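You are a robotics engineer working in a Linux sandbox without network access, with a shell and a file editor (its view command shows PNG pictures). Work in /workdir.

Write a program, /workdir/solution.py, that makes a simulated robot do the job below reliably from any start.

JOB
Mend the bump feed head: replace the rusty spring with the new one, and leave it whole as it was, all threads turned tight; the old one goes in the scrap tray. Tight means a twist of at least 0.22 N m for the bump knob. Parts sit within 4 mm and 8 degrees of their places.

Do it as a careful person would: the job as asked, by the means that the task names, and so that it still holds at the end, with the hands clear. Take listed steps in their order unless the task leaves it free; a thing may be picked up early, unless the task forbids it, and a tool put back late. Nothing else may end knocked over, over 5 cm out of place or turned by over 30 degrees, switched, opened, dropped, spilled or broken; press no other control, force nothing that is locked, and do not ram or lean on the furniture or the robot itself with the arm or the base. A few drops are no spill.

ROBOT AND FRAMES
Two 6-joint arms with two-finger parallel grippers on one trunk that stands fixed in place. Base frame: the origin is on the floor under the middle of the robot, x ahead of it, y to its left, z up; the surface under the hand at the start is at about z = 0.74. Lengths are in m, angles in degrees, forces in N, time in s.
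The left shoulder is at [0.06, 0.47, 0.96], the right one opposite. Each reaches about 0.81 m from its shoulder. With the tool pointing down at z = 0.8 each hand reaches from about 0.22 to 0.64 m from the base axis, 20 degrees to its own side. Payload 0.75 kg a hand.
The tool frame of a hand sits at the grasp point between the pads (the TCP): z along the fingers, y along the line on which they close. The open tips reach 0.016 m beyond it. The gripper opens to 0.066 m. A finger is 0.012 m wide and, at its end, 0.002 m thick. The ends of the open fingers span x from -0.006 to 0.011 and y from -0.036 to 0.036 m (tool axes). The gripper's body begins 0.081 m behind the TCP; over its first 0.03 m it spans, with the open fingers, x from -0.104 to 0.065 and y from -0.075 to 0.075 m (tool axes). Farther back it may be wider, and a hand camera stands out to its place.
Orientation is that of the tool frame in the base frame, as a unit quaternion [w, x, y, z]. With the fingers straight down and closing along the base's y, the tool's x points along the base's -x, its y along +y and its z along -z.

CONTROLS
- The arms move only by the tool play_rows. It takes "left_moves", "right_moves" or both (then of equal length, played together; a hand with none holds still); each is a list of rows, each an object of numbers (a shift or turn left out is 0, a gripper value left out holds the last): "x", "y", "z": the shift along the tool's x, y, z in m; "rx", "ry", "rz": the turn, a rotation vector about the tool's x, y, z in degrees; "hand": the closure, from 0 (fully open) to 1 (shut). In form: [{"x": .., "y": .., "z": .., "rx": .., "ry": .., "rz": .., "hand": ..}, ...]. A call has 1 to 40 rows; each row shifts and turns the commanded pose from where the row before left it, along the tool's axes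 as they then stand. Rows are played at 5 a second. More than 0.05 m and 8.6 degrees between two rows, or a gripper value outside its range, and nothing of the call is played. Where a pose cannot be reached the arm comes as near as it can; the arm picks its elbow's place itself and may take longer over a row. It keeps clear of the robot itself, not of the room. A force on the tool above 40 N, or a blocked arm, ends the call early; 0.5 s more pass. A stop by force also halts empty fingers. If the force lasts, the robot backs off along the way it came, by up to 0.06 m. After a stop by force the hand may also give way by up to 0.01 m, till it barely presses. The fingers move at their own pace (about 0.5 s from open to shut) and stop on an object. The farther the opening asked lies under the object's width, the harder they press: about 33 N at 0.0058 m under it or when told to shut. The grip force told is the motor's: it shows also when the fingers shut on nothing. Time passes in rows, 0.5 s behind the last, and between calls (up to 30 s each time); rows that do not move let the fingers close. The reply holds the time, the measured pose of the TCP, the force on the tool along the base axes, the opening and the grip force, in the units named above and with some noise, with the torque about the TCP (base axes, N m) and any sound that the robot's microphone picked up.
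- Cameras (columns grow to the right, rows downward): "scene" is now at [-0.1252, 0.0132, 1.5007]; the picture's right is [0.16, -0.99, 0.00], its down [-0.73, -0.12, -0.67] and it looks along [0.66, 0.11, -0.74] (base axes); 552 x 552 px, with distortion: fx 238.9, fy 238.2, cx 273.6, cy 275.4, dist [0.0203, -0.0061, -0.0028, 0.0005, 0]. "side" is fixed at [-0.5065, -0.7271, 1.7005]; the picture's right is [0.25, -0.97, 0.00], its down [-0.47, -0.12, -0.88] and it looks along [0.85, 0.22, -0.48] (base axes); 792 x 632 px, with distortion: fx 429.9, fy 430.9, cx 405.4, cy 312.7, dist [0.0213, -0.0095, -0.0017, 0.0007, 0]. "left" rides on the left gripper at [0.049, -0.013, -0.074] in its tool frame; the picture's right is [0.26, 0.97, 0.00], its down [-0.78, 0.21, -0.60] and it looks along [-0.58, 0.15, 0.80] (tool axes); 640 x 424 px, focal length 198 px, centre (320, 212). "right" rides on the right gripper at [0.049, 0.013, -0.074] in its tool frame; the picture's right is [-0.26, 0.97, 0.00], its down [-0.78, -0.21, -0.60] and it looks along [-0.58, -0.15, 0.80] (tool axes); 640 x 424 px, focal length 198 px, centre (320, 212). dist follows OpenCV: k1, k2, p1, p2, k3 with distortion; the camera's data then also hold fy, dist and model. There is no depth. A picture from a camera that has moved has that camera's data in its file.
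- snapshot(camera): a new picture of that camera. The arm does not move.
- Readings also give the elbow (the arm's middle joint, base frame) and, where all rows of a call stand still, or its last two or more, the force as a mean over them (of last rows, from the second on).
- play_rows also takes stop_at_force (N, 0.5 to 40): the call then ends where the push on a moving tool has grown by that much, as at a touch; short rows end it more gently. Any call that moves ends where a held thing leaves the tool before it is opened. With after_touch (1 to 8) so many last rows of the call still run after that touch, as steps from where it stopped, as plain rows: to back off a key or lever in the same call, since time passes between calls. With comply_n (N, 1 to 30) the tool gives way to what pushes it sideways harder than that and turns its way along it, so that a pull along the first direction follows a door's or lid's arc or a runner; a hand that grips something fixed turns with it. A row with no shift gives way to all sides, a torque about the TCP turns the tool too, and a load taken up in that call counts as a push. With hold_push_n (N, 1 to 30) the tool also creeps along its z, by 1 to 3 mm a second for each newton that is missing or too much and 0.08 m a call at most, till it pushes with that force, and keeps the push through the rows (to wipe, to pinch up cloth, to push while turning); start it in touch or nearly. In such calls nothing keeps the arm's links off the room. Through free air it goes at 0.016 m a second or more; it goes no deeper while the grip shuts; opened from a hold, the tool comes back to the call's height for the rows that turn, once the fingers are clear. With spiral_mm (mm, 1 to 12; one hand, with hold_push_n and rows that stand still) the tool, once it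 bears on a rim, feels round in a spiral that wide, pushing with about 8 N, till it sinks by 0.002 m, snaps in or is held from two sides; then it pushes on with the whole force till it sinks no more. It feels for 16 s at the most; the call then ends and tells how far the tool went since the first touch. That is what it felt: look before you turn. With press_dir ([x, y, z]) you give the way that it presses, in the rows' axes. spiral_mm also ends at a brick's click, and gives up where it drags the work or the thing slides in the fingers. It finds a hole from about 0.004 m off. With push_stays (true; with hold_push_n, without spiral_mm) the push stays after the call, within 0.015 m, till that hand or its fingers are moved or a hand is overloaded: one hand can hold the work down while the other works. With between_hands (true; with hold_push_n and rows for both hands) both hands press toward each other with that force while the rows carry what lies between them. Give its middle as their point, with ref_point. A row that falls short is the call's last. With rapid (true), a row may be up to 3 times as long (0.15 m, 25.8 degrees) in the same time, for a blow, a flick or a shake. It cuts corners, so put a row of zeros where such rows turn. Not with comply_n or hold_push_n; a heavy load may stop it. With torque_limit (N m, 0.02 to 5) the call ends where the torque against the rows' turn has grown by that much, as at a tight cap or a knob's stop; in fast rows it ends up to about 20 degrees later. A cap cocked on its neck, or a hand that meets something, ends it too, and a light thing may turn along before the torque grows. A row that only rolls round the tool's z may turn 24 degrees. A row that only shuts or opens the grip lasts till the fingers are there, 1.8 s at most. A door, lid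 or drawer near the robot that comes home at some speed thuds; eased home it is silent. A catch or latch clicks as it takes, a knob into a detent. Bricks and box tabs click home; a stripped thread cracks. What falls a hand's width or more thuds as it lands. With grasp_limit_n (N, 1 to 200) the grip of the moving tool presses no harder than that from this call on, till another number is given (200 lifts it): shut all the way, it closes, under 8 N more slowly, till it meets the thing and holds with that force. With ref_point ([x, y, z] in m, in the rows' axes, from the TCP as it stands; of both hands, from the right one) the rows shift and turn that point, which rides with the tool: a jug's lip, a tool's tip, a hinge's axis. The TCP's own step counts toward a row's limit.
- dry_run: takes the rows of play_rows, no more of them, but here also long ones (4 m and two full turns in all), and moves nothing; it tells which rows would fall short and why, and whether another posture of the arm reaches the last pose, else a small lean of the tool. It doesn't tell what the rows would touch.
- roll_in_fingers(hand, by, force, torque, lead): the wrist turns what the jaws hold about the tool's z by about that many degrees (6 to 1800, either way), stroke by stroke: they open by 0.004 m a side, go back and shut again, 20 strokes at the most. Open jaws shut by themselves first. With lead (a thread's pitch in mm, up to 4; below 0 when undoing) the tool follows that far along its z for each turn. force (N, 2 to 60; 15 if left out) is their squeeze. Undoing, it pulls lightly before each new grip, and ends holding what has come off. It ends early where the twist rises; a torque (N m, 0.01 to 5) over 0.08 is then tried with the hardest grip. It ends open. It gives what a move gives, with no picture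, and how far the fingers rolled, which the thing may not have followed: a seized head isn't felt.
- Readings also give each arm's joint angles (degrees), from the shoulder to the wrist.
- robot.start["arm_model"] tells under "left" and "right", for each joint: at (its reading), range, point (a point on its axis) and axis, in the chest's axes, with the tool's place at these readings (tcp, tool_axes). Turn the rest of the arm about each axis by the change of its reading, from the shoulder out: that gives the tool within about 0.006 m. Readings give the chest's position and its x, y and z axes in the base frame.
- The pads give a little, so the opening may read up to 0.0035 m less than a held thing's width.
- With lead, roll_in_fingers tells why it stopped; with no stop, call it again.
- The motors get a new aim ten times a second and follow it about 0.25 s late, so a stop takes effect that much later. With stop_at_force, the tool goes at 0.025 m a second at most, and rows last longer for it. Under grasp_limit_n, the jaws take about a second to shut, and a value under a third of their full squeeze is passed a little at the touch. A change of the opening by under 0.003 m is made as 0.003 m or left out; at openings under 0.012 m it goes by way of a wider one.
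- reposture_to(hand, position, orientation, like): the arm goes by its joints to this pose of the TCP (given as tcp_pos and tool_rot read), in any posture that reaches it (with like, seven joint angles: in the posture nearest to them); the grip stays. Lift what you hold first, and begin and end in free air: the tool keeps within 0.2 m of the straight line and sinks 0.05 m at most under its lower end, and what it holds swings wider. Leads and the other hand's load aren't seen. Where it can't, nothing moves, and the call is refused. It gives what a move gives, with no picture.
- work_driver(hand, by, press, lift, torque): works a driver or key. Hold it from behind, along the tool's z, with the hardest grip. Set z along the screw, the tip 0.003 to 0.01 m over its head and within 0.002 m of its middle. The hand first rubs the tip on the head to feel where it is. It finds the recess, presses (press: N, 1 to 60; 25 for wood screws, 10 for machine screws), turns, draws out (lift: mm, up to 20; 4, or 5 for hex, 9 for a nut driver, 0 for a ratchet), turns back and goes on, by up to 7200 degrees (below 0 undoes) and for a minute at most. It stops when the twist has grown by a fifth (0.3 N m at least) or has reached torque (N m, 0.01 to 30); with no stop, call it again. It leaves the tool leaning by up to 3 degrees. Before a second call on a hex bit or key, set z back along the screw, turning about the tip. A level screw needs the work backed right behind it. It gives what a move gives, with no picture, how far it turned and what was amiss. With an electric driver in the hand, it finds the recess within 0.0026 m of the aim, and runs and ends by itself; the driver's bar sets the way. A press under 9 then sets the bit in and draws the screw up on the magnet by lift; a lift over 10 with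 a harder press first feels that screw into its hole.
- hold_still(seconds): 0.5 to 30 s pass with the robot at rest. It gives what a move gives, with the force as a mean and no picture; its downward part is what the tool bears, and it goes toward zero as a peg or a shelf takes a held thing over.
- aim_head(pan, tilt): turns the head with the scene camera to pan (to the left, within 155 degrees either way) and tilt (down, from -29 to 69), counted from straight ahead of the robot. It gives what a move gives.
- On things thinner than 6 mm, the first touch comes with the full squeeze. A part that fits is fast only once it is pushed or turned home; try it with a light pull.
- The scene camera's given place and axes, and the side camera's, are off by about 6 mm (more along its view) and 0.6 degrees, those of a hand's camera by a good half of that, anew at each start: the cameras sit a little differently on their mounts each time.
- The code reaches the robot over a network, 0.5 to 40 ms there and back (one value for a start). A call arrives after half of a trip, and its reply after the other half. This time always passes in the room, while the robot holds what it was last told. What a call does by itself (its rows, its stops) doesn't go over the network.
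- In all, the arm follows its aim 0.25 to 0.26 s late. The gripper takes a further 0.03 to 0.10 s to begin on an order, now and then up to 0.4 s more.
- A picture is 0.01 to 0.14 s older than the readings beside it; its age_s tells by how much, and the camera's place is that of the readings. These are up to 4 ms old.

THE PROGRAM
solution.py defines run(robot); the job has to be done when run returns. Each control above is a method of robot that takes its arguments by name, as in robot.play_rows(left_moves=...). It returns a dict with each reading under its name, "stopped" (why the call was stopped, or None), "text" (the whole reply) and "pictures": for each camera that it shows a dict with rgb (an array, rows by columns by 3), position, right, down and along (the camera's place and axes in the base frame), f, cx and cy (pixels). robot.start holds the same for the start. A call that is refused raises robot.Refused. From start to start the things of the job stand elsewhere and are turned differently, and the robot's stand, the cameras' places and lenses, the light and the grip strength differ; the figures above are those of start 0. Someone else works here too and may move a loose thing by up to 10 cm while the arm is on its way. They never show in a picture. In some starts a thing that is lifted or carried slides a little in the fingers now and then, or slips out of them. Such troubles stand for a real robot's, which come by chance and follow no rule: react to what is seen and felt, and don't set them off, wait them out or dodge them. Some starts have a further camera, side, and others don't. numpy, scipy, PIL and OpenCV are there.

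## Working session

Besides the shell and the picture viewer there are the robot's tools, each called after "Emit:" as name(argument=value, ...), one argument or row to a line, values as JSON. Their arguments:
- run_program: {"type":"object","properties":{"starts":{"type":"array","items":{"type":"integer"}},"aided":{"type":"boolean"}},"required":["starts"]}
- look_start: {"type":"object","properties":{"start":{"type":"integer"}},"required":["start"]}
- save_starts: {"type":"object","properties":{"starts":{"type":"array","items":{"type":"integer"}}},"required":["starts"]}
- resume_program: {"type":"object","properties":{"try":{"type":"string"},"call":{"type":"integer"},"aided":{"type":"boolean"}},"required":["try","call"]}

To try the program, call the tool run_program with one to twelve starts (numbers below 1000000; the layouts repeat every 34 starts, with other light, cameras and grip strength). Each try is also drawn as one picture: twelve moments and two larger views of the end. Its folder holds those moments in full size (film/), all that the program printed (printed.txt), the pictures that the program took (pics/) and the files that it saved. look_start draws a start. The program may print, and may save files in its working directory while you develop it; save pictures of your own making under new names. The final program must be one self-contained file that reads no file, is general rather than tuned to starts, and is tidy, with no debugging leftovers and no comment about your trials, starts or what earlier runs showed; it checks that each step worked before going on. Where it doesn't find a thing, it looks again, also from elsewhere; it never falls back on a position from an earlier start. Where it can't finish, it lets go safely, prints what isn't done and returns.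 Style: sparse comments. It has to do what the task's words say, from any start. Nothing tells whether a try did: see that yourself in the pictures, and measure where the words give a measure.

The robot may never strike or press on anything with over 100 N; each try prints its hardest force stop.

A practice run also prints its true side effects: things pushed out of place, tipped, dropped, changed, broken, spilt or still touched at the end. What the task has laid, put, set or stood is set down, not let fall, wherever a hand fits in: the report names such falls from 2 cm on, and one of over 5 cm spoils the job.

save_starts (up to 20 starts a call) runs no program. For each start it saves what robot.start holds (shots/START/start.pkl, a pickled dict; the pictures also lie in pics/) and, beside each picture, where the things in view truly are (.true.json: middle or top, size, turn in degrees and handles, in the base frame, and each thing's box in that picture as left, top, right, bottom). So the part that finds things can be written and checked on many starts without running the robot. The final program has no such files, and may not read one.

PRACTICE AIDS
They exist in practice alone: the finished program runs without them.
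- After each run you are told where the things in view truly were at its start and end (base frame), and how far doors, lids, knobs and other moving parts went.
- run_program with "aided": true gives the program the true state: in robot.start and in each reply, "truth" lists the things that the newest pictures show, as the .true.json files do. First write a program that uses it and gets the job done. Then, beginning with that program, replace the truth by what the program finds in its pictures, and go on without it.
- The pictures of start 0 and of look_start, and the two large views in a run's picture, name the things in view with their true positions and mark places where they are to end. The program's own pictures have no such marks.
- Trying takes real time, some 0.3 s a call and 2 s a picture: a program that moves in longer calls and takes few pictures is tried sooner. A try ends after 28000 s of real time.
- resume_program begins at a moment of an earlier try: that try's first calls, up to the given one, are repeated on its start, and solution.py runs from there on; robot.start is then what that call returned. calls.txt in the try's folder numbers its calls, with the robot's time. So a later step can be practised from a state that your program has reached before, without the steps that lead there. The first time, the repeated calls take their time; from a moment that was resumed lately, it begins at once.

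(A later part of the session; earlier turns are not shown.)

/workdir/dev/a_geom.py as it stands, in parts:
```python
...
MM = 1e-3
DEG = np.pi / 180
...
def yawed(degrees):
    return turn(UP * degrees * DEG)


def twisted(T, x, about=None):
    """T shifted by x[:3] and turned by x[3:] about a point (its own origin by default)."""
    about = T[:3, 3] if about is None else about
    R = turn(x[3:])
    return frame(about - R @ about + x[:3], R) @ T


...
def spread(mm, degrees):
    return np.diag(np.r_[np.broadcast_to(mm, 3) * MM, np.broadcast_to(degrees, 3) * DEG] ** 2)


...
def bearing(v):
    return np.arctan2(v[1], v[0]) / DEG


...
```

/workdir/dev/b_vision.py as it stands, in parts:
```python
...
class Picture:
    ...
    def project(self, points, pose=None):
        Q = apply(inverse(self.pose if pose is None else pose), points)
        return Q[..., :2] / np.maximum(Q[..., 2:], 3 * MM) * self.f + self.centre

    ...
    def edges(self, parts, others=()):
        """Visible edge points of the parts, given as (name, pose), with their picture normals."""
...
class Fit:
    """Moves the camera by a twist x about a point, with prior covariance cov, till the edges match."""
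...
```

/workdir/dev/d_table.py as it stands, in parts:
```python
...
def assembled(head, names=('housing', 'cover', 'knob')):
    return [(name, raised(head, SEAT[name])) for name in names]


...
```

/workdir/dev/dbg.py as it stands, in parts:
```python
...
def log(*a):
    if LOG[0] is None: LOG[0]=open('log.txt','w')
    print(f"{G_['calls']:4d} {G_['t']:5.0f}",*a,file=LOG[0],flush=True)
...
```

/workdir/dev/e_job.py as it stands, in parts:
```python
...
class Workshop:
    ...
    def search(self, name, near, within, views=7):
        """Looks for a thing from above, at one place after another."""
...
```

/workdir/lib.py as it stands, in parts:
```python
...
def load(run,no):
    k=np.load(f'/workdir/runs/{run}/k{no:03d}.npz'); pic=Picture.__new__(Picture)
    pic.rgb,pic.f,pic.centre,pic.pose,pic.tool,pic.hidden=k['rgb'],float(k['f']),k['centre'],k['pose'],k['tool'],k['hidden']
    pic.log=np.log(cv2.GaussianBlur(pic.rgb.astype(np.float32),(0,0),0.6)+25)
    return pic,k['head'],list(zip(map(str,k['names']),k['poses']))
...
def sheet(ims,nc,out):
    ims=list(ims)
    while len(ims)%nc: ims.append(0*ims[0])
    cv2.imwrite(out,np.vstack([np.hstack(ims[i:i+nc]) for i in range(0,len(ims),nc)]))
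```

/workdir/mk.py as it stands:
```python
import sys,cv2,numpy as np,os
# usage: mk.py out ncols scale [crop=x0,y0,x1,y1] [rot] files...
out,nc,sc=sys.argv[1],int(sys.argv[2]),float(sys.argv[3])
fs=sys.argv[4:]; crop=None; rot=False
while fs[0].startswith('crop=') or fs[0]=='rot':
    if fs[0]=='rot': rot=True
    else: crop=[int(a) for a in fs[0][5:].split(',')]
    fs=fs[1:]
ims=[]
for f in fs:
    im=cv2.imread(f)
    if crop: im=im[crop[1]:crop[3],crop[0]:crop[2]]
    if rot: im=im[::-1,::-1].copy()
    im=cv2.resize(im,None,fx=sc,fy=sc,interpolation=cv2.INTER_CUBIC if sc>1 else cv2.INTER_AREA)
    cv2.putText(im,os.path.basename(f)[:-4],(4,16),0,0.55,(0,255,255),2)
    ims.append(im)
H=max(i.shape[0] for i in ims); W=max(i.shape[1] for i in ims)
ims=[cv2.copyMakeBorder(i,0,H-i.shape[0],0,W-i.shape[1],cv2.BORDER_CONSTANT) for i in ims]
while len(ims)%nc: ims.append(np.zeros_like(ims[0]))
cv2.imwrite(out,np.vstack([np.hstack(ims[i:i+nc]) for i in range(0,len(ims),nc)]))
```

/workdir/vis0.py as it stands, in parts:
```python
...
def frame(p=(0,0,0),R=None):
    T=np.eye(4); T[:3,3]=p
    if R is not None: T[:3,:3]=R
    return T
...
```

```bash
cd /workdir; cut -c1-220 runs/028_start89/log.txt; ls runs/028_start89
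```

```text
   0     0       TRUTH new spring [0.456, -0.011, 0.753] yaw -20.0 tilt 0 [0.74, 0.766]
   0     0       TRUTH head cover [0.42, 0.13, 0.812] yaw -90.0 tilt 0 [0.798, 0.825]
   0     0       TRUTH bump knob [0.42, 0.13, 0.841] yaw -90.0 tilt 0 [0.829, 0.852]
   0     0       TRUTH scrap tray [0.344, -0.085, 0.751] yaw 174.0 tilt 0 [0.74, 0.762]
   0     0 ===== 0 finding the things
   0     0  CAND cover [('[410. 106.]', 0, 0.42), ('[398. 136.]', 0, 0.15)]
   0     0  CAND cover []
   1     3       TRUTH hose coupler [0.27, 0.725, 0.765] yaw -90.0 tilt 0 [0.74, 0.79]
   1     3       TRUTH nozzle cap [0.345, 0.75, 0.748] yaw -90.0 tilt 0 [0.74, 0.756]
   1     3    l park.go 6 p [-130.4  288.5  268.7] e [ 0.3  0.1 -1.3] F [ 5 -4  3] Tz 0.1 gap 66.0   
   2     5    r travel.go 10 p [ -64.  -105.4  262.9] e [-1.4 -1.6  2.9] F [-7 -9 -4] Tz -0.05 gap 66.0   
   3     5  LOOK r True 0.58 398 [-10.  -22.9   2.1  -0.2   2.8  -2.7]
   4     8    r travel.go 8 p [-51.8 -92.3 230.8] e [2.6 0.2 0.8] F [-4 -9 -1] Tz -0.08 gap 66.0   
   5     8  LOOK r True 0.53 378 [ 0.9 -1.3 -0.9 -0.1  0.3  0. ]
   6     9    r travel.go 1 p [-51.  -93.2 229.9] e [-0.1  0.3  0. ] F [ -6 -11  -3] Tz -0.09 gap 66.0   
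   7    10    r go.spin 4 p [-50.9 -91.9 229.5] e [-0.2  1.5 -0.4] F [-4 -7 -2] Tz 0.09 gap 66.0   
   8    11    r travel.go 2 p [-54.6 -92.5 226.2] e [-0.6  0.2 -3.8] F [ 7 13  1] Tz 0.06 gap 66.0   
   9    11  LOOK r True 0.57 382 [ 0.4 -0.1  0.3 -0.   0.1  0.1]
  10    14    r park.go 12 p [-131.3 -508.9  267.3] e [-0.6  1.7 -2.7] F [4 1 0] Tz -0.1 gap 66.0   
  11    16    l travel.go 10 p [-16.8  17.7 260. ] e [-0.9  1.5  0. ] F [-7  8 -3] Tz 0.13 gap 66.0   
  12    16  LOOK l True 0.64 281 [ 7.9 -7.6  0.7 -1.1 -0.6  0.7]
  13    19    l travel.go 8 p [-14.   12.1 232.6] e [ 0.1 -2.4  2.6] F [ 6 -6  2] Tz -0.1 gap 66.0   
  14    19  LOOK l True 0.59 263 [-1.7 -1.7  0.4 -0.2  0.  -0.3]
  15    20    l travel.go 1 p [-15.9  10.6 233. ] e [-0.2  0.2 -0. ] F [ 2 -1 -2] Tz -0.1 gap 66.0   
  16    21    l go.spin 4 p [-15.1  10.7 232.6] e [ 0.4  0.2 -0.4] F [ 7 -7  1] Tz 0.11 gap 66.0   
  17    22    l travel.go 1 p [-13.3  13.8 228.7] e [ 0.7 -0.6 -1.3] F [ 8 -9  2] Tz 0.1 gap 66.0   
  18    22  LOOK l True 0.59 276 [-2.1 -1.7 -0.5 -0.3  0.4 -0.2]
  18    22  CAND tray []
  18    22  CAND tray []
  18    22  CAND tray [('[ -82.7 -213.2]', 174, 0.88), ('[ -52.7 -217.2]', 174, 0.65)]
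  18    22  CAND tray []
  18    22  CAND tray [('[ -40.7 -243.2]', 90, 0.69)]
  18    22  CAND tray []
  18    22  CAND spring [('[  35.3 -141.2]', 0, 0.48), ('[101.3 -31.2]', 0, 0.47), ('[83.3 72.8]', 0, 0.47), ('[97.3 12.8]', 0, 0.46), ('[-268.7 -235.2]', 0, 0.46), ('[109.3 -93.2]', 0, 0.44)]
  18    22  FIT spring 0.41 116 from [  35.3 -141.2    0. ] to [  31.3 -143.7   -0.5] tilt 0.2
  18    22  FIT spring 0.0 0 from [  35.3 -141.2    0. ] to [  35.3 -141.2    0. ] tilt 0.0
  18    22  FIT spring 0.41 115 from [  35.3 -141.2    0. ] to [  31.2 -142.9   -0.5] tilt 0.0
  18    22  FIT spring 0.37 39 from [  35.3 -141.2    0. ] to [  30.6 -148.3    0.4] tilt 0.1
  18    22  FIT spring 0.48 114 from [  35.3 -141.2    0. ] to [  41.2 -139.2    0.2] tilt 0.2
  18    22  FIT spring 0.42 109 from [  35.3 -141.2    0. ] to [  42.4 -139.1   -0.1] tilt 0.1
  18    22  FIT spring 0.14 107 from [101.3 -31.2   0. ] to [112.6 -35.4   1.1] tilt 0.1
  18    22  FIT spring 0.18 106 from [101.3 -31.2   0. ] to [102.3 -29.    0.3] tilt 0.1
  18    22  FIT spring 0.22 107 from [101.3 -31.2   0. ] to [102.1 -26.3   0.4] tilt 0.0
  18    22  FIT spring 0.24 116 from [101.3 -31.2   0. ] to [ 96.7 -29.9  -0.3] tilt 0.0
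  18    22  FIT spring 0.28 115 from [101.3 -31.2   0. ] to [ 95.4 -29.1  -0.3] tilt 0.0
  18    22  FIT spring 0.26 116 from [101.3 -31.2   0. ] to [ 97.9 -29.5  -0.3] tilt 0.1
  18    22  FIT spring 0.38 79 from [83.3 72.8  0. ] to [70.7 72.6 -1.2] tilt 0.2
  18    22  FIT spring 0.23 88 from [83.3 72.8  0. ] to [75.1 73.3 -0.6] tilt 0.0
  18    22  FIT spring 0.27 81 from [83.3 72.8  0. ] to [72.5 68.2 -1.6] tilt 0.1
  18    22  FIT spring 0.21 118 from [83.3 72.8  0. ] to [81.  71.7 -0.1] tilt 0.1
  18    22  FIT spring 0.18 115 from [83.3 72.8  0. ] to [79.1 72.  -0.2] tilt 0.1
  18    22  FIT spring 0.19 118 from [83.3 72.8  0. ] to [81.7 72.6 -0.1] tilt 0.1
  18    22  FIT spring 0.27 94 from [97.3 12.8  0. ] to [93.5 13.3 -0.3] tilt 0.1
  18    22  FIT spring 0.19 107 from [97.3 12.8  0. ] to [93.6 14.5 -0.1] tilt 0.2
  18    22  FIT spring 0.32 71 from [97.3 12.8  0. ] to [96.5 12.  -0.2] tilt 0.1
  18    22  FIT spring 0.26 116 from [97.3 12.8  0. ] to [97.5 11.2  0.1] tilt 0.0
  18    22  FIT spring 0.29 108 from [97.3 12.8  0. ] to [95.8 11.3  0. ] tilt 0.1
  18    22  FIT spring 0.29 117 from [97.3 12.8  0. ] to [98.6 12.3  0.2] tilt 0.1
  18    22  FIT spring 0.0 0 from [-268.7 -235.2    0. ] to [-268.7 -235.2    0. ] tilt 0.0
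  18    22  FIT spring 0.0 0 from [-268.7 -235.2    0. ] to [-268.7 -235.2    0. ] tilt 0.0
  18    22  FIT spring 0.0 0 from [-268.7 -235.2    0. ] to [-268.7 -235.2    0. ] tilt 0.0
  18    22  FIT spring 0.19 51 from [-268.7 -235.2    0. ] to [-265.  -237.6   -0. ] tilt 0.0
  18    22  FIT spring 0.0 0 from [-268.7 -235.2    0. ] to [-268.7 -235.2    0. ] tilt 0.0
  18    22  FIT spring 0.0 0 from [-268.7 -235.2    0. ] to [-268.7 -235.2    0. ] tilt 0.0
  18    22  FIT spring 0.21 106 from [109.3 -93.2   0. ] to [110.3 -97.2  -0.2] tilt 0.1
  18    22  FIT spring 0.15 112 from [109.3 -93.2   0. ] to [109.  -96.8  -0. ] tilt 0.1
  18    22  FIT spring 0.32 107 from [109.3 -93.2   0. ] to [122.6 -88.    1.8] tilt 0.1
  18    22  FIT spring 0.3 113 from [109.3 -93.2   0. ] to [114.3 -88.7  -0. ] tilt 0.1
  18    22  FIT spring 0.0 0 from [109.3 -93.2   0. ] to [109.3 -93.2   0. ] tilt 0.0
  18    22  FIT spring 0.32 65 from [109.3 -93.2   0. ] to [108.9 -86.9  -0.5] tilt 0.1
  19    30    l travel.go 9 p [-14.4  15.5 259.7] e [ 1.6 -0.7 -0.3] F [ 1  0 -4] Tz -0.11 gap 66.0   
  20    30  LOOK l True 0.58 291 [ 0.1  0.7 -0.   0.2 -0.1  0. ]
  20    30  CAND spring [('[  49.3 -149.2]', 0, 0.72), ('[83.3 88.8]', 0, 0.68), ('[111.3 -89.2]', 0, 0.57), ('[95.3 12.8]', 0, 0.51), ('[83.3 58.8]', 0, 0.51), ('[117.3 102.8]', 0, 0.45)]
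  20    30  FIT spring 0.54 103 from [  49.3 -149.2    0. ] to [  48.2 -149.8   -0. ] tilt 0.1
  20    30  FIT spring 0.24 116 from [83.3 88.8  0. ] to [86.5 92.7  0.2] tilt 0.1
  20    30  FIT spring 0.29 113 from [111.3 -89.2   0. ] to [114.5 -89.5   0.2] tilt 0.1
  20    30  FIT spring 0.23 116 from [95.3 12.8  0. ] to [89.  17.8 -0.3] tilt 0.1
  20    30  FIT spring 0.22 117 from [83.3 58.8  0. ] to [81.9 57.9 -0.2] tilt 0.0
  20    30  FIT spring 0.3 115 from [117.3 102.8   0. ] to [117.4  93.6  -0.1] tilt 0.1
  20    30 # head [410.7 111.2] left {'tray': ('[ -82.7 -213.2]', 174), 'spring': ('[  48.2 -149.8]', 0)}
  20    30 ===== 1 taking the knob out
  21    32    l travel.go 6 p [  0.   -0.5 145.7] e [ 0.  -0.5 -0.3] F [1 0 3] Tz -0.12 gap 66.0   
  22    32  LOOK l False 0.41 220 [-3.5 -4.4  0.1 -0.3  0.5  0.3]
  22    32  FIT knob 0.19 84 from [ 0.  0. 89.] to [ 1.5  1.  88.2] tilt 1.2
  22    32  FIT knob 0.24 84 from [ 0.  0. 95.] to [-1.2  5.1 92.3] tilt 3.1
  22    32  FIT knob 0.26 83 from [  0.   0. 101.] to [ 1.4  1.  99.9] tilt 3.1
  22    32 # MISHAP the knob is not to be seen in the head
  23    34    l travel.go 6 p [-14.5  16.7 259.8] e [ 1.5  0.5 -0.2] F [ 0  0 -4] Tz 0.14 gap 66.0   
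  24    34  LOOK l False 0.46 403 [ 0.5  0.4 -0.2  0.1 -0.1  0.1]
  24    34  CAND knob [('[81.3 80.8]', 0, 0.31), ('[95.3  0.8]', 0, 0.22), ('[ 125.3 -119.2]', 0, 0.19), ('[133.3 102.8]', 0, 0.16), ('[107.3 -95.2]', 0, 0.16)]
  24    34  FIT knob 0.3 90 from [81.3 80.8  0. ] to [91.1 82.6  0.6] tilt 0.0
  24    34  FIT knob 0.23 64 from [95.3  0.8  0. ] to [99.5  4.3  0.2] tilt 0.0
  24    34  FIT knob 0.27 91 from [ 125.3 -119.2    0. ] to [ 129.9 -123.6    0.8] tilt 0.1
  24    34  FIT knob 0.28 90 from [133.3 102.8   0. ] to [130.8  95.5  -0.2] tilt 0.0
  24    34  FIT knob 0.27 90 from [107.3 -95.2   0. ] to [119.4 -91.3   0.6] tilt 0.0
  25    36    l travel.go 6 p [ -1.2  -0.3 143.6] e [-1.2 -0.3  1.1] F [ 0 -1  3] Tz 0.11 gap 66.0   
  26    36  LOOK l False 0.31 324 [-3.5 -5.2 -0.  -0.2  0.5  0.3]
  26    36  FIT knob 0.13 85 from [ 0.  0. 89.] to [ 0.5  0.7 88.6] tilt 0.1
  26    36  FIT knob 0.21 84 from [ 0.  0. 95.] to [-1.2 -1.7 97.7] tilt 0.8
  26    36  FIT knob 0.22 84 from [  0.   0. 101.] to [ -1.9  -0.1 100.3] tilt 1.1
  27    38    l travel.go 6 p [-15.2  17.2 259. ] e [ 0.8  1.  -1. ] F [ 1 -1 -4] Tz 0.1 gap 66.0   
  28    38  LOOK l True 0.5 405 [ 0.3  0.5 -0.2  0.1  0.  -0. ]
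  28    38  CAND knob [('[81.3 80.8]', 0, 0.38), ('[ 127.3 -121.2]', 0, 0.32), ('[135.3 102.8]', 0, 0.29), ('[275.3 144.8]', 0, 0.26), ('[109.3 -97.2]', 0, 0.25), ('[95.3  0.8]', 0, 0.24)]
  28    38  FIT knob 0.31 90 from [81.3 80.8  0. ] to [91.5 82.7  0.7] tilt 0.0
  28    38  FIT knob 0.25 91 from [ 127.3 -121.2    0. ] to [ 131.  -123.5    0.7] tilt 0.1
  28    38  FIT knob 0.25 90 from [135.3 102.8   0. ] to [131.6  96.   -0.5] tilt 0.0
  28    38  FIT knob 0.44 52 from [275.3 144.8   0. ] to [271.9 140.7  -0.6] tilt 0.0
  28    38  FIT knob 0.3 90 from [109.3 -97.2   0. ] to [120.5 -92.7   0.4] tilt 0.1
  28    38  FIT knob 0.21 62 from [95.3  0.8  0. ] to [100.9   4.3   0.3] tilt 0.0
  28    38 # DONE
  28    38 # real 51 cpu 9
calls.txt
chart0.png
chart1.png
film
film.png
k003.npz
k005.npz
k009.npz
k012.npz
k014.npz
k018.npz
k020.npz
k022.npz
k024.npz
k026.npz
k028.npz
log.txt
o000.jpg
o003.jpg
o005.jpg
o009.jpg
o012.jpg
o014.jpg
o018.jpg
o020.jpg
o022.jpg
o024.jpg
o026.jpg
o028.jpg
pics
printed.txt
s0.pkl
s1.pkl
s2.pkl
solution.py
```

```bash
cd /workdir; python3 mk.py v/m.png 2 0.6 runs/028_start89/o000.jpg runs/028_start89/o003.jpg runs/028_start89/o012.jpg runs/028_start89/o022.jpg; python3 - <<'E'
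from lib import *
pic,head,things=load('028_start89',12)
print(head, bearing(head[:3,0]))
E
```

```text
[[-0.1 -1.   0.   0.4]
 [ 1.  -0.1  0.   0.1]
 [ 0.   0.   1.   0.7]
 [ 0.   0.   0.   1. ]] 94.06996877976397
```

View /workdir/v/m.png

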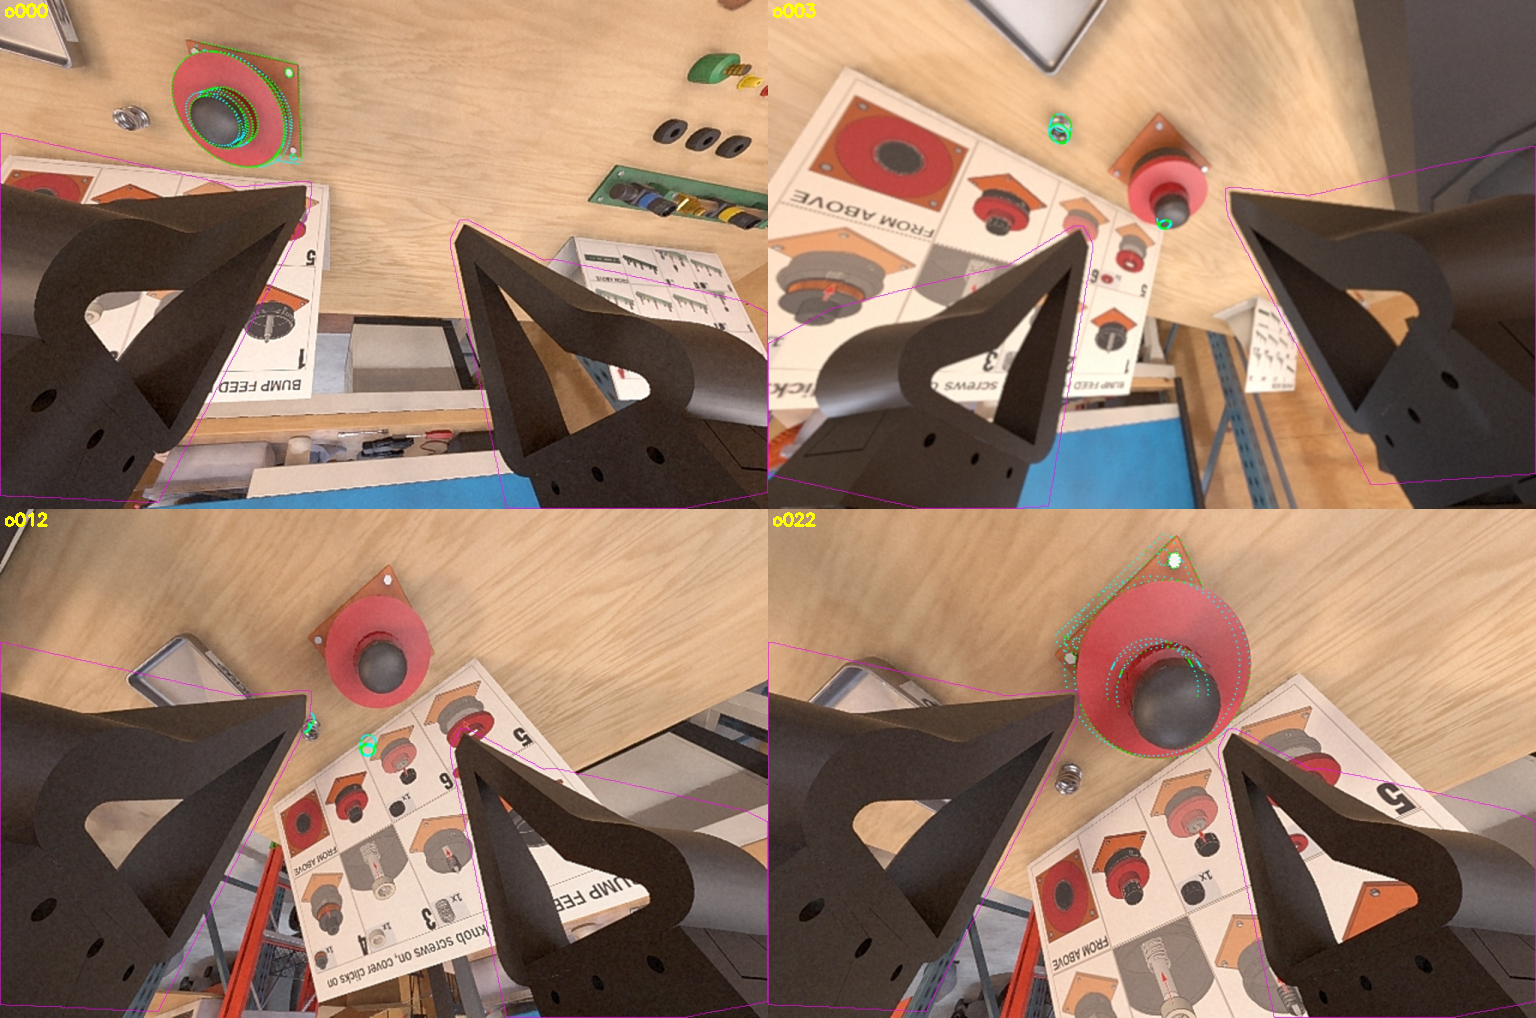

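```bash
cd /workdir; ls -d runs/02[3468]_start* | wc -l; cat > t24.py <<'E'
from lib import *
rng=np.random.default_rng(0)
def support(pic,head):
    f=Fit(pic, lambda: pic.edges(assembled(head)), head[:3,3], spread([30,30,10],3), 45)
    return f.quality
for d in sorted(glob.glob('runs/028_start*')+glob.glob('runs/026_start*')+glob.glob('runs/024_start*')):
    run=os.path.basename(d)
    nos=sorted(int(f[-7:-4]) for f in glob.glob(d+'/k*.npz'))[:6]
    out=[];t=time.time()
    for no in nos:
        pic,head,things=load(run,no)
        pic.pose=twisted(pic.pose,np.r_[rng.normal(0,[8,8,3])*MM,rng.normal(0,1.5,3)*DEG])
        out.append([support(pic,h) for h in (head,head@frame(R=yawed(90)))])
    out=np.array(out); print(run,round(bearing(head[:3,0])),(out.T*100).round().astype(int).tolist(),out.sum(0).round(2),round(time.time()-t,1))
E
python3 t24.py
```

```text
37
024_start65 -1 [[80, 81, 79, 76, 73, 75], [70, 69, 67, 55, 59, 57]] [4.6 3.8] 1.0
024_start66 176 [[76, 74, 73, 76, 75, 76], [66, 64, 61, 57, 54, 61]] [4.5 3.6] 0.9
024_start67 5 [[86, 84, 86, 78, 75, 78], [78, 72, 76, 65, 55, 59]] [4.9 4. ] 1.0
024_start68 2 [[83, 84, 84, 68, 68, 68], [71, 72, 70, 54, 43, 55]] [4.5 3.6] 0.9
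024_start69 0 [[84, 83, 83, 80, 79, 77], [74, 71, 72, 64, 57, 63]] [4.9 4. ] 0.9
024_start70 3 [[85, 84, 81, 66, 62, 64], [75, 70, 72, 44, 51, 44]] [4.4 3.6] 0.9
024_start71 1 [[80, 82, 81, 74, 76, 76], [70, 59, 49, 52, 46, 62]] [4.7 3.4] 0.9
024_start72 3 [[83, 83, 79, 75, 71, 73], [73, 73, 68, 64, 50, 62]] [4.6 3.9] 0.9
024_start73 0 [[81, 77, 77, 73, 72, 77], [71, 66, 66, 56, 51, 64]] [4.6 3.8] 0.9
024_start74 177 [[76, 77, 74, 74, 73, 74], [68, 61, 62, 58, 52, 60]] [4.5 3.6] 0.9
024_start75 2 [[70, 67, 69, 74, 73, 75], [60, 51, 58, 49, 51, 62]] [4.3 3.3] 0.9
024_start76 2 [[78, 77, 72, 73, 71, 75], [49, 56, 58, 47, 46, 62]] [4.5 3.2] 0.9
026_start65 1 [[81, 78, 81, 75, 72, 74], [71, 67, 69, 55, 60, 56]] [4.6 3.8] 1.0
026_start77 -2 [[83, 82, 80, 71, 76, 74], [71, 71, 67, 51, 51, 59]] [4.7 3.7] 1.0
026_start78 0 [[87, 86, 84, 74, 72, 76], [75, 73, 73, 59, 61, 64]] [4.8 4.1] 1.0
026_start79 2 [[85, 85, 82, 78, 77, 79], [72, 69, 67, 55, 56, 67]] [4.8 3.9] 1.0
026_start80 3 [[85, 85, 84, 71, 69, 70], [72, 74, 71, 48, 47, 57]] [4.6 3.7] 0.9
026_start81 0 [[86, 85, 83, 74, 73, 76], [73, 68, 68, 60, 53, 63]] [4.8 3.8] 0.9
026_start82 177 [[85, 83, 83, 75, 73, 72], [73, 71, 72, 47, 45, 59]] [4.7 3.7] 1.0
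026_start83 1 [[82, 82, 80, 71, 72, 71], [70, 59, 48, 52, 47, 55]] [4.6 3.3] 1.0
026_start84 1 [[85, 84, 83, 79, 79, 77], [72, 68, 73, 61, 57, 62]] [4.9 3.9] 1.0
026_start85 177 [[85, 84, 80, 73, 71, 71], [63, 70, 70, 58, 58, 58]] [4.6 3.8] 1.0
026_start86 0 [[72, 76, 74, 74, 72, 77], [69, 72, 71, 51, 61, 52]] [4.4 3.8] 1.0
026_start87 177 [[88, 86, 85, 54, 69, 12], [76, 74, 73, 55, 58, 9]] [3.9 3.5] 1.0
028_start89 94 [[62, 38, 59, 57, 59, 53], [74, 70, 70, 77, 78, 80]] [3.3 4.5] 1.0
```

```bash
cd /workdir; for d in runs/02[1346]_start*; do awk -v d=$d '/===== 1/{exit} /LOOK/{s=s" "$4$5":"$6} END{print d s}' $d/log.txt; done | sed 's/True//g; s/runs.//' | awk '/False/ || NF>7'; echo; grep -h "LOOK" runs/02[346]_start*/log.txt | awk '{n[$5]++} END{for(k in n)print k,n[k]}'; sed -n 1,30p runs/026_start87/log.txt | cut -c1-160
```

```text
026_start82 r:0.84 r:0.84 r:0.83 l:0.75 l:0.72 l:0.71 l:0.75 l:0.78
026_start87 r:0.88 r:0.87 r:0.83 lFalse:0.4 lFalse:0.19 lFalse:0.39 lFalse:0.11 l:0.69

True 1731
False 408
   0     0       TRUTH new spring [0.376, 0.025, 0.753] yaw -117.0 tilt 0 [0.74, 0.766]
   0     0       TRUTH head cover [0.42, 0.13, 0.812] yaw -90.0 tilt 0 [0.798, 0.825]
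   0     0       TRUTH bump knob [0.42, 0.13, 0.841] yaw -90.0 tilt 0 [0.829, 0.852]
   0     0       TRUTH scrap tray [0.44, -0.12, 0.751] yaw -90.0 tilt 0 [0.74, 0.762]
   0     0 ===== 0 finding the things
   0     0  CAND cover [('[410. 144.]', 0, 0.55), ('[380. 146.]', 0, 0.18), ('[406. 174.]', 0, 0.18)]
   0     0  CAND cover [('[432. 110.]', 0, 0.4), ('[410.  88.]', 0, 0.17), ('[404. 122.]', 0, 0.15)]
   1     4       TRUTH hose coupler [0.27, 0.725, 0.765] yaw -90.0 tilt 0 [0.74, 0.79]
   1     4       TRUTH nozzle cap [0.345, 0.75, 0.748] yaw -90.0 tilt 0 [0.74, 0.756]
   1     4    l park.go 7 p [-170.1  290.1  268.8] e [-1.2  0.5 -1.2] F [ 5 -3  3] Tz 0.07 gap 65.9   
   2     6    r travel.go 9 p [ -69.2 -101.6  262.4] e [-1.7 -0.9  2.4] F [-1  0  2] Tz -0.11 gap 65.9   
   3     6  LOOK r True 0.88 386 [ 20.6 -19.1   2.9   2.1   2.3  -0.9]
   4     9    r travel.go 9 p [-52.4 -93.  232.2] e [ 2.7 -1.   2.2] F [ -7 -11  -3] Tz -0.11 gap 65.9   
   5     9  LOOK r True 0.87 373 [ 1.1 -0.5 -0.9  0.   0.2  0. ]
   6    10    r travel.go 1 p [-51.3 -93.3 231.4] e [0.  0.2 0. ] F [ -6 -10  -4] Tz -0.08 gap 65.9   
   7    11    r go.spin 4 p [-51.1 -92.5 232.8] e [0.2 1.  1.5] F [ -6 -12  -2] Tz 0.08 gap 65.9   
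   8    12    r travel.go 1 p [-56.3 -91.8 230.4] e [-1.5  0.4  0.4] F [2 2 3] Tz 0.11 gap 65.9   
   9    12  LOOK r True 0.83 379 [ 1.5 -0.8 -0.2 -0.2  0.1 -0. ]
  10    15    r park.go 13 p [-167.9 -508.4  266.8] e [ 1.1  1.  -3.2] F [5 4 2] Tz -0.04 gap 65.9   
  11    18    l travel.go 10 p [-16.3  15.5 261.6] e [0.4 0.  1.6] F [-9  9 -3] Tz 0.09 gap 65.9   
  12    18  LOOK l False 0.4 280 [ 10.4 -15.6   7.5  -2.1  -5.8  -7.1]
  13    20    l travel.go 8 p [-15.1  12.3 229.8] e [-0.3 -1.4 -0.2] F [ 2 -2  2] Tz -0.07 gap 65.9   
  14    20  LOOK l False 0.19 245 [18.6 -9.1 43.8 -2.9 -5.5 -3.1]
  15    21    l travel.go 1 p [-15.1  12.4 229.5] e [ 0.   0.1 -0.3] F [ 1 -2  3] Tz -0.08 gap 65.9   
  16    22    l go.spin 4 p [-15.4  12.5 228. ] e [-0.3  0.2 -1.8] F [ 1 -1  2] Tz 0.09 gap 65.9   
  17    23    l travel.go 2 p [-13.5  14.3 229.2] e [ 1.2  0.6 -0.8] F [ 2 -2 -3] Tz 0.07 gap 65.9   
  18    23  LOOK l False 0.39 236 [29.  -9.8 10.1 -2.8 -1.4 -1.8]
  19    26    l travel.go 8 p [-12.3  11.9 201.5] e [ 0.6 -0.   1.5] F [1 0 3] Tz -0.08 gap 65.9   
  20    26  LOOK l False 0.11 292 [-43.3 -26.  -24.5   1.6   3.5   1.3]
  21    27    l travel.go 6 p [-56.6  53.6 288.2] e [ 0.4  0.8 -1.8] F [ 9 -6  2] Tz -0.08 gap 65.9   
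```

```bash
cd /workdir; sed -n 30,36p runs/026_start87/log.txt | cut -c1-160; grep "LOOK l" runs/026_start87/log.txt | head -12; python3 - <<'E'
from lib import *
ims=[]
for no in (12,14,18,20,22):
    pic,head,things=load('026_start87',no)
    im=pic.rgb[:,:,::-1].copy()
    P,_=pic.edges(assembled(head))
    for u in pic.project(P): cv2.circle(im,tuple(u.round().astype(int)),0,(0,255,0),-1)
    ims.append(im)
sheet(ims,2,'v/m.png')
E
```

```text
  21    27    l travel.go 6 p [-56.6  53.6 288.2] e [ 0.4  0.8 -1.8] F [ 9 -6  2] Tz -0.08 gap 65.9   
  22    27  LOOK l True 0.69 310 [ 29.5 -22.1   1.8   0.1  -2.4  -7.1]
  22    27  CAND tray []
  22    27  CAND tray []
  22    27  CAND tray [('[  11.  -252.1]', 90, 0.9)]
  22    27  CAND tray [('[   9.  -252.1]', 90, 0.68)]
  22    27  CAND spring [('[ -47.  -102.1]', 0, 0.65), ('[183.   41.9]', 0, 0.56), ('[199.  139.9]', 0, 0.54), ('[213.  167.9]', 0, 0.52), ('[ 143.  -224.1]', 0
  12    18  LOOK l False 0.4 280 [ 10.4 -15.6   7.5  -2.1  -5.8  -7.1]
  14    20  LOOK l False 0.19 245 [18.6 -9.1 43.8 -2.9 -5.5 -3.1]
  18    23  LOOK l False 0.39 236 [29.  -9.8 10.1 -2.8 -1.4 -1.8]
  20    26  LOOK l False 0.11 292 [-43.3 -26.  -24.5   1.6   3.5   1.3]
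  22    27  LOOK l True 0.69 310 [ 29.5 -22.1   1.8   0.1  -2.4  -7.1]
  24    35  LOOK l True 0.68 202 [ 0.8  2.  -0.5 -0.3 -0.1  0.1]
  64   114  LOOK l True 0.72 179 [ 2.3 -0.5 -0.1  0.2  0.1 -0. ]
  68   119  LOOK l True 0.65 373 [-4.6 -2.   1.   0.   0.4 -0.1]
  75   126  LOOK l True 0.71 459 [-0.4 -0.3  0.4  0.   0.  -0. ]
  77   128  LOOK l True 0.67 310 [-0.6  0.4 -0.  -0.  -0.1  0. ]
  89   141  LOOK l True 0.64 108 [-0.1  0.  -0.2 -0.  -0.   0. ]
  91   144  LOOK l False 0.79 26 [ 0.3  0.3  0.1 -0.  -0.1  0.1]
```

View /workdir/v/m.png

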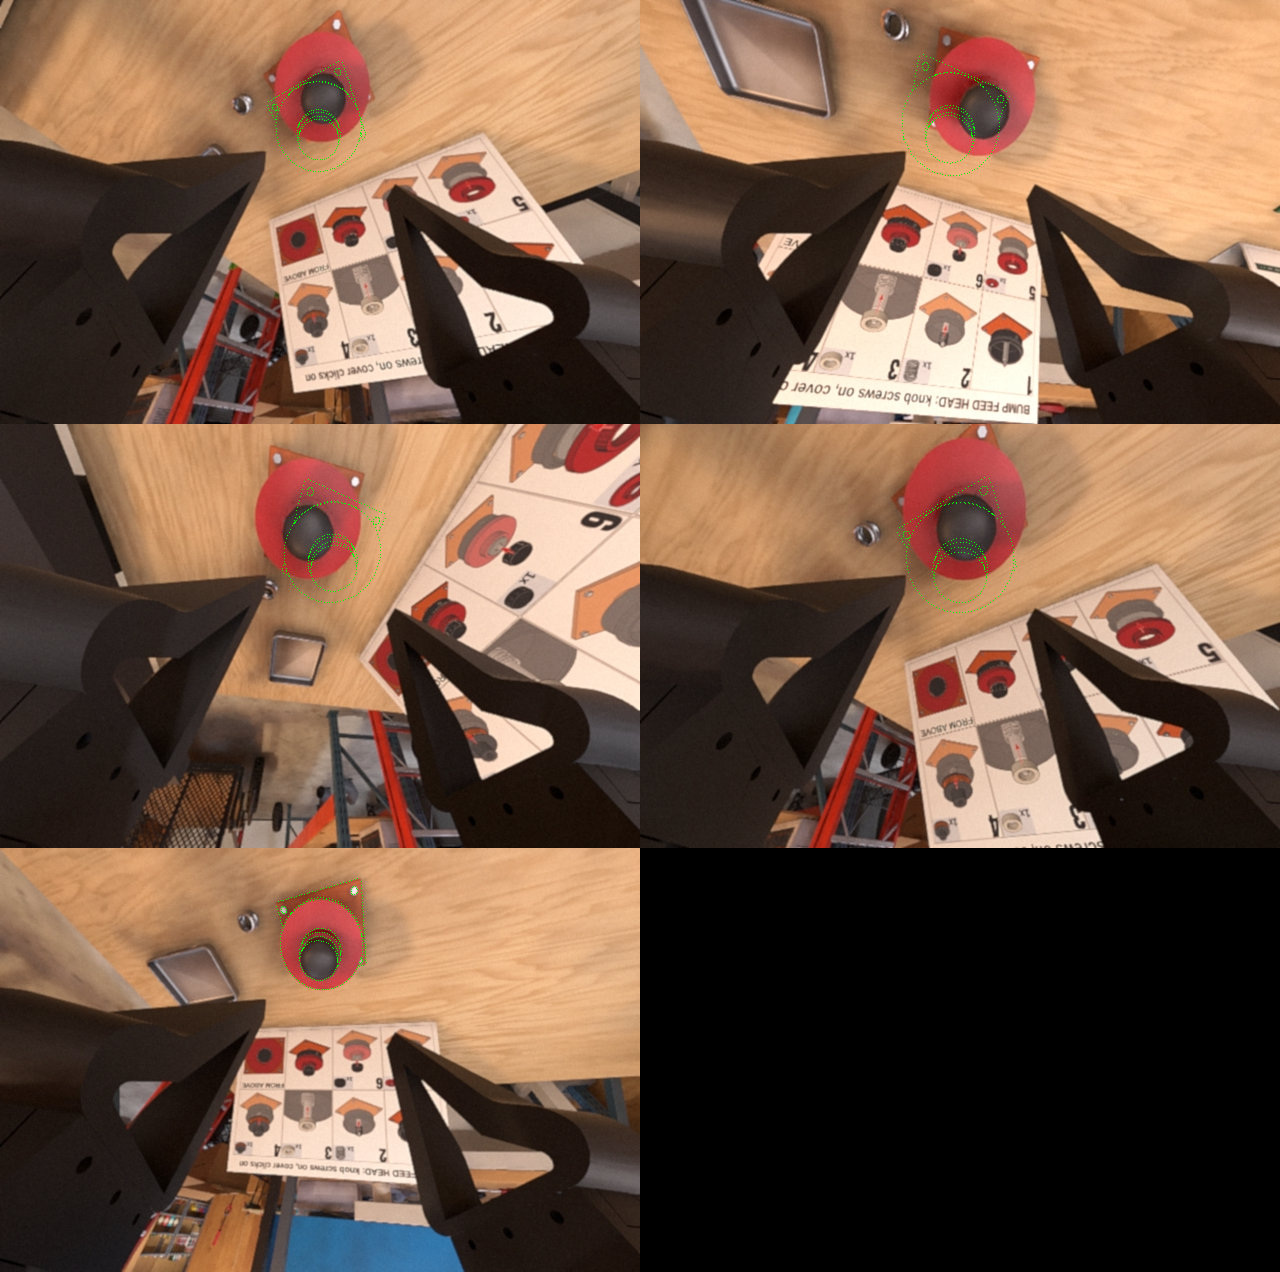

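```bash
cd /workdir; cat > t25.py <<'E'
import sys,re,glob,numpy as np,collections
def vec(s): return np.array([float(x) for x in s.split()])
S=collections.defaultdict(list)
for pat in sys.argv[1:]:
  for d in sorted(glob.glob(f'runs/{pat}_start*')):
    step=''; lastmove=''; first=False; loc=None
    for l in open(d+'/log.txt'):
        if '=====' in l: step=int(l.split('===== ')[1].split()[0])
        m=re.search(r' [lr] (\S+) \d+ p \[',l)
        if m: lastmove=m[1]; held='foot' in l
        m=re.search(r'LOOK (\w) (\w+) ([\d.]+) (\d+)',l)
        if m: first=True; loc=(m[2],float(m[3]),int(m[4]))
        m=re.search(r'FIT (.+?) ([\d.]+) (\d+) from \[(.*?)\] to \[(.*?)\] tilt ([\d.]+)',l)
        if m and first:
            first=False; fr=vec(m[4])
            if not held and abs(fr[:2]).max()<.01:
                S[('arbor',step,m[1])].append((float(m[2]),d[5:],l.split()[0]))
                S[('arbor-reg',step,m[1])].append((loc[1],d[5:],l.split()[0]))
for k in sorted(S):
    v=sorted(S[k]); q=np.array([x[0] for x in v]); print(k,len(v),np.percentile(q,[0,10,50,90]).round(2),v[:2])
E
python3 t25.py 023 024 026
```

```text
('arbor', 1, 'knob') 42 [0.62 0.68 0.75 0.82] [(0.62, '023_start58', '20'), (0.64, '023_start60', '20')]
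('arbor', 2, 'cover') 36 [0.64 0.72 0.76 0.8 ] [(0.64, '023_start58', '77'), (0.69, '026_start87', '77')]
('arbor', 3, 'spool') 38 [0.64 0.7  0.76 0.79] [(0.64, '023_start59', '101'), (0.66, '023_start58', '100')]
('arbor', 4, 'ring') 36 [0.25 0.32 0.74 0.8 ] [(0.25, '023_start46', '119'), (0.26, '026_start87', '124')]
('arbor', 5, 'old spring') 36 [0.69 0.74 0.82 0.88] [(0.69, '026_start87', '142'), (0.72, '026_start78', '141')]
('arbor', 7, 'spring') 36 [0.47 0.61 0.78 0.85] [(0.47, '024_start70', '290'), (0.49, '026_start77', '224')]
('arbor', 8, 'ring') 36 [0.63 0.66 0.74 0.82] [(0.63, '024_start70', '320'), (0.64, '024_start76', '265')]
('arbor', 9, 'spool') 36 [0.61 0.7  0.75 0.78] [(0.61, '023_start59', '258'), (0.64, '023_start58', '272')]
('arbor', 10, 'cover') 36 [0.65 0.7  0.77 0.81] [(0.65, '023_start58', '309'), (0.69, '024_start70', '390')]
('arbor', 11, 'knob') 36 [0.66 0.68 0.76 0.82] [(0.66, '023_start58', '372'), (0.67, '023_start51', '393')]
('arbor-reg', 1, 'knob') 42 [0.52 0.66 0.75 0.79] [(0.52, '024_start65', '32'), (0.53, '024_start65', '44')]
('arbor-reg', 2, 'cover') 36 [0.63 0.68 0.74 0.8 ] [(0.63, '023_start58', '77'), (0.66, '024_start68', '80')]
('arbor-reg', 3, 'spool') 38 [0.62 0.67 0.74 0.8 ] [(0.62, '023_start60', '113'), (0.63, '024_start68', '104')]
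('arbor-reg', 4, 'ring') 36 [0.66 0.7  0.76 0.81] [(0.66, '024_start68', '124'), (0.69, '024_start70', '120')]
('arbor-reg', 5, 'old spring') 36 [0.65 0.7  0.76 0.82] [(0.65, '024_start68', '143'), (0.69, '023_start57', '133')]
('arbor-reg', 7, 'spring') 36 [0.64 0.68 0.75 0.79] [(0.64, '024_start68', '218'), (0.64, '024_start70', '290')]
('arbor-reg', 8, 'ring') 36 [0.64 0.7  0.76 0.82] [(0.64, '024_start68', '246'), (0.69, '023_start57', '283')]
('arbor-reg', 9, 'spool') 36 [0.64 0.68 0.74 0.78] [(0.64, '024_start68', '302'), (0.66, '024_start70', '352')]
('arbor-reg', 10, 'cover') 36 [0.56 0.62 0.73 0.78] [(0.56, '024_start70', '390'), (0.59, '024_start68', '340')]
('arbor-reg', 11, 'knob') 36 [0.66 0.7  0.76 0.79] [(0.66, '023_start64', '370'), (0.67, '024_start70', '452')]
```

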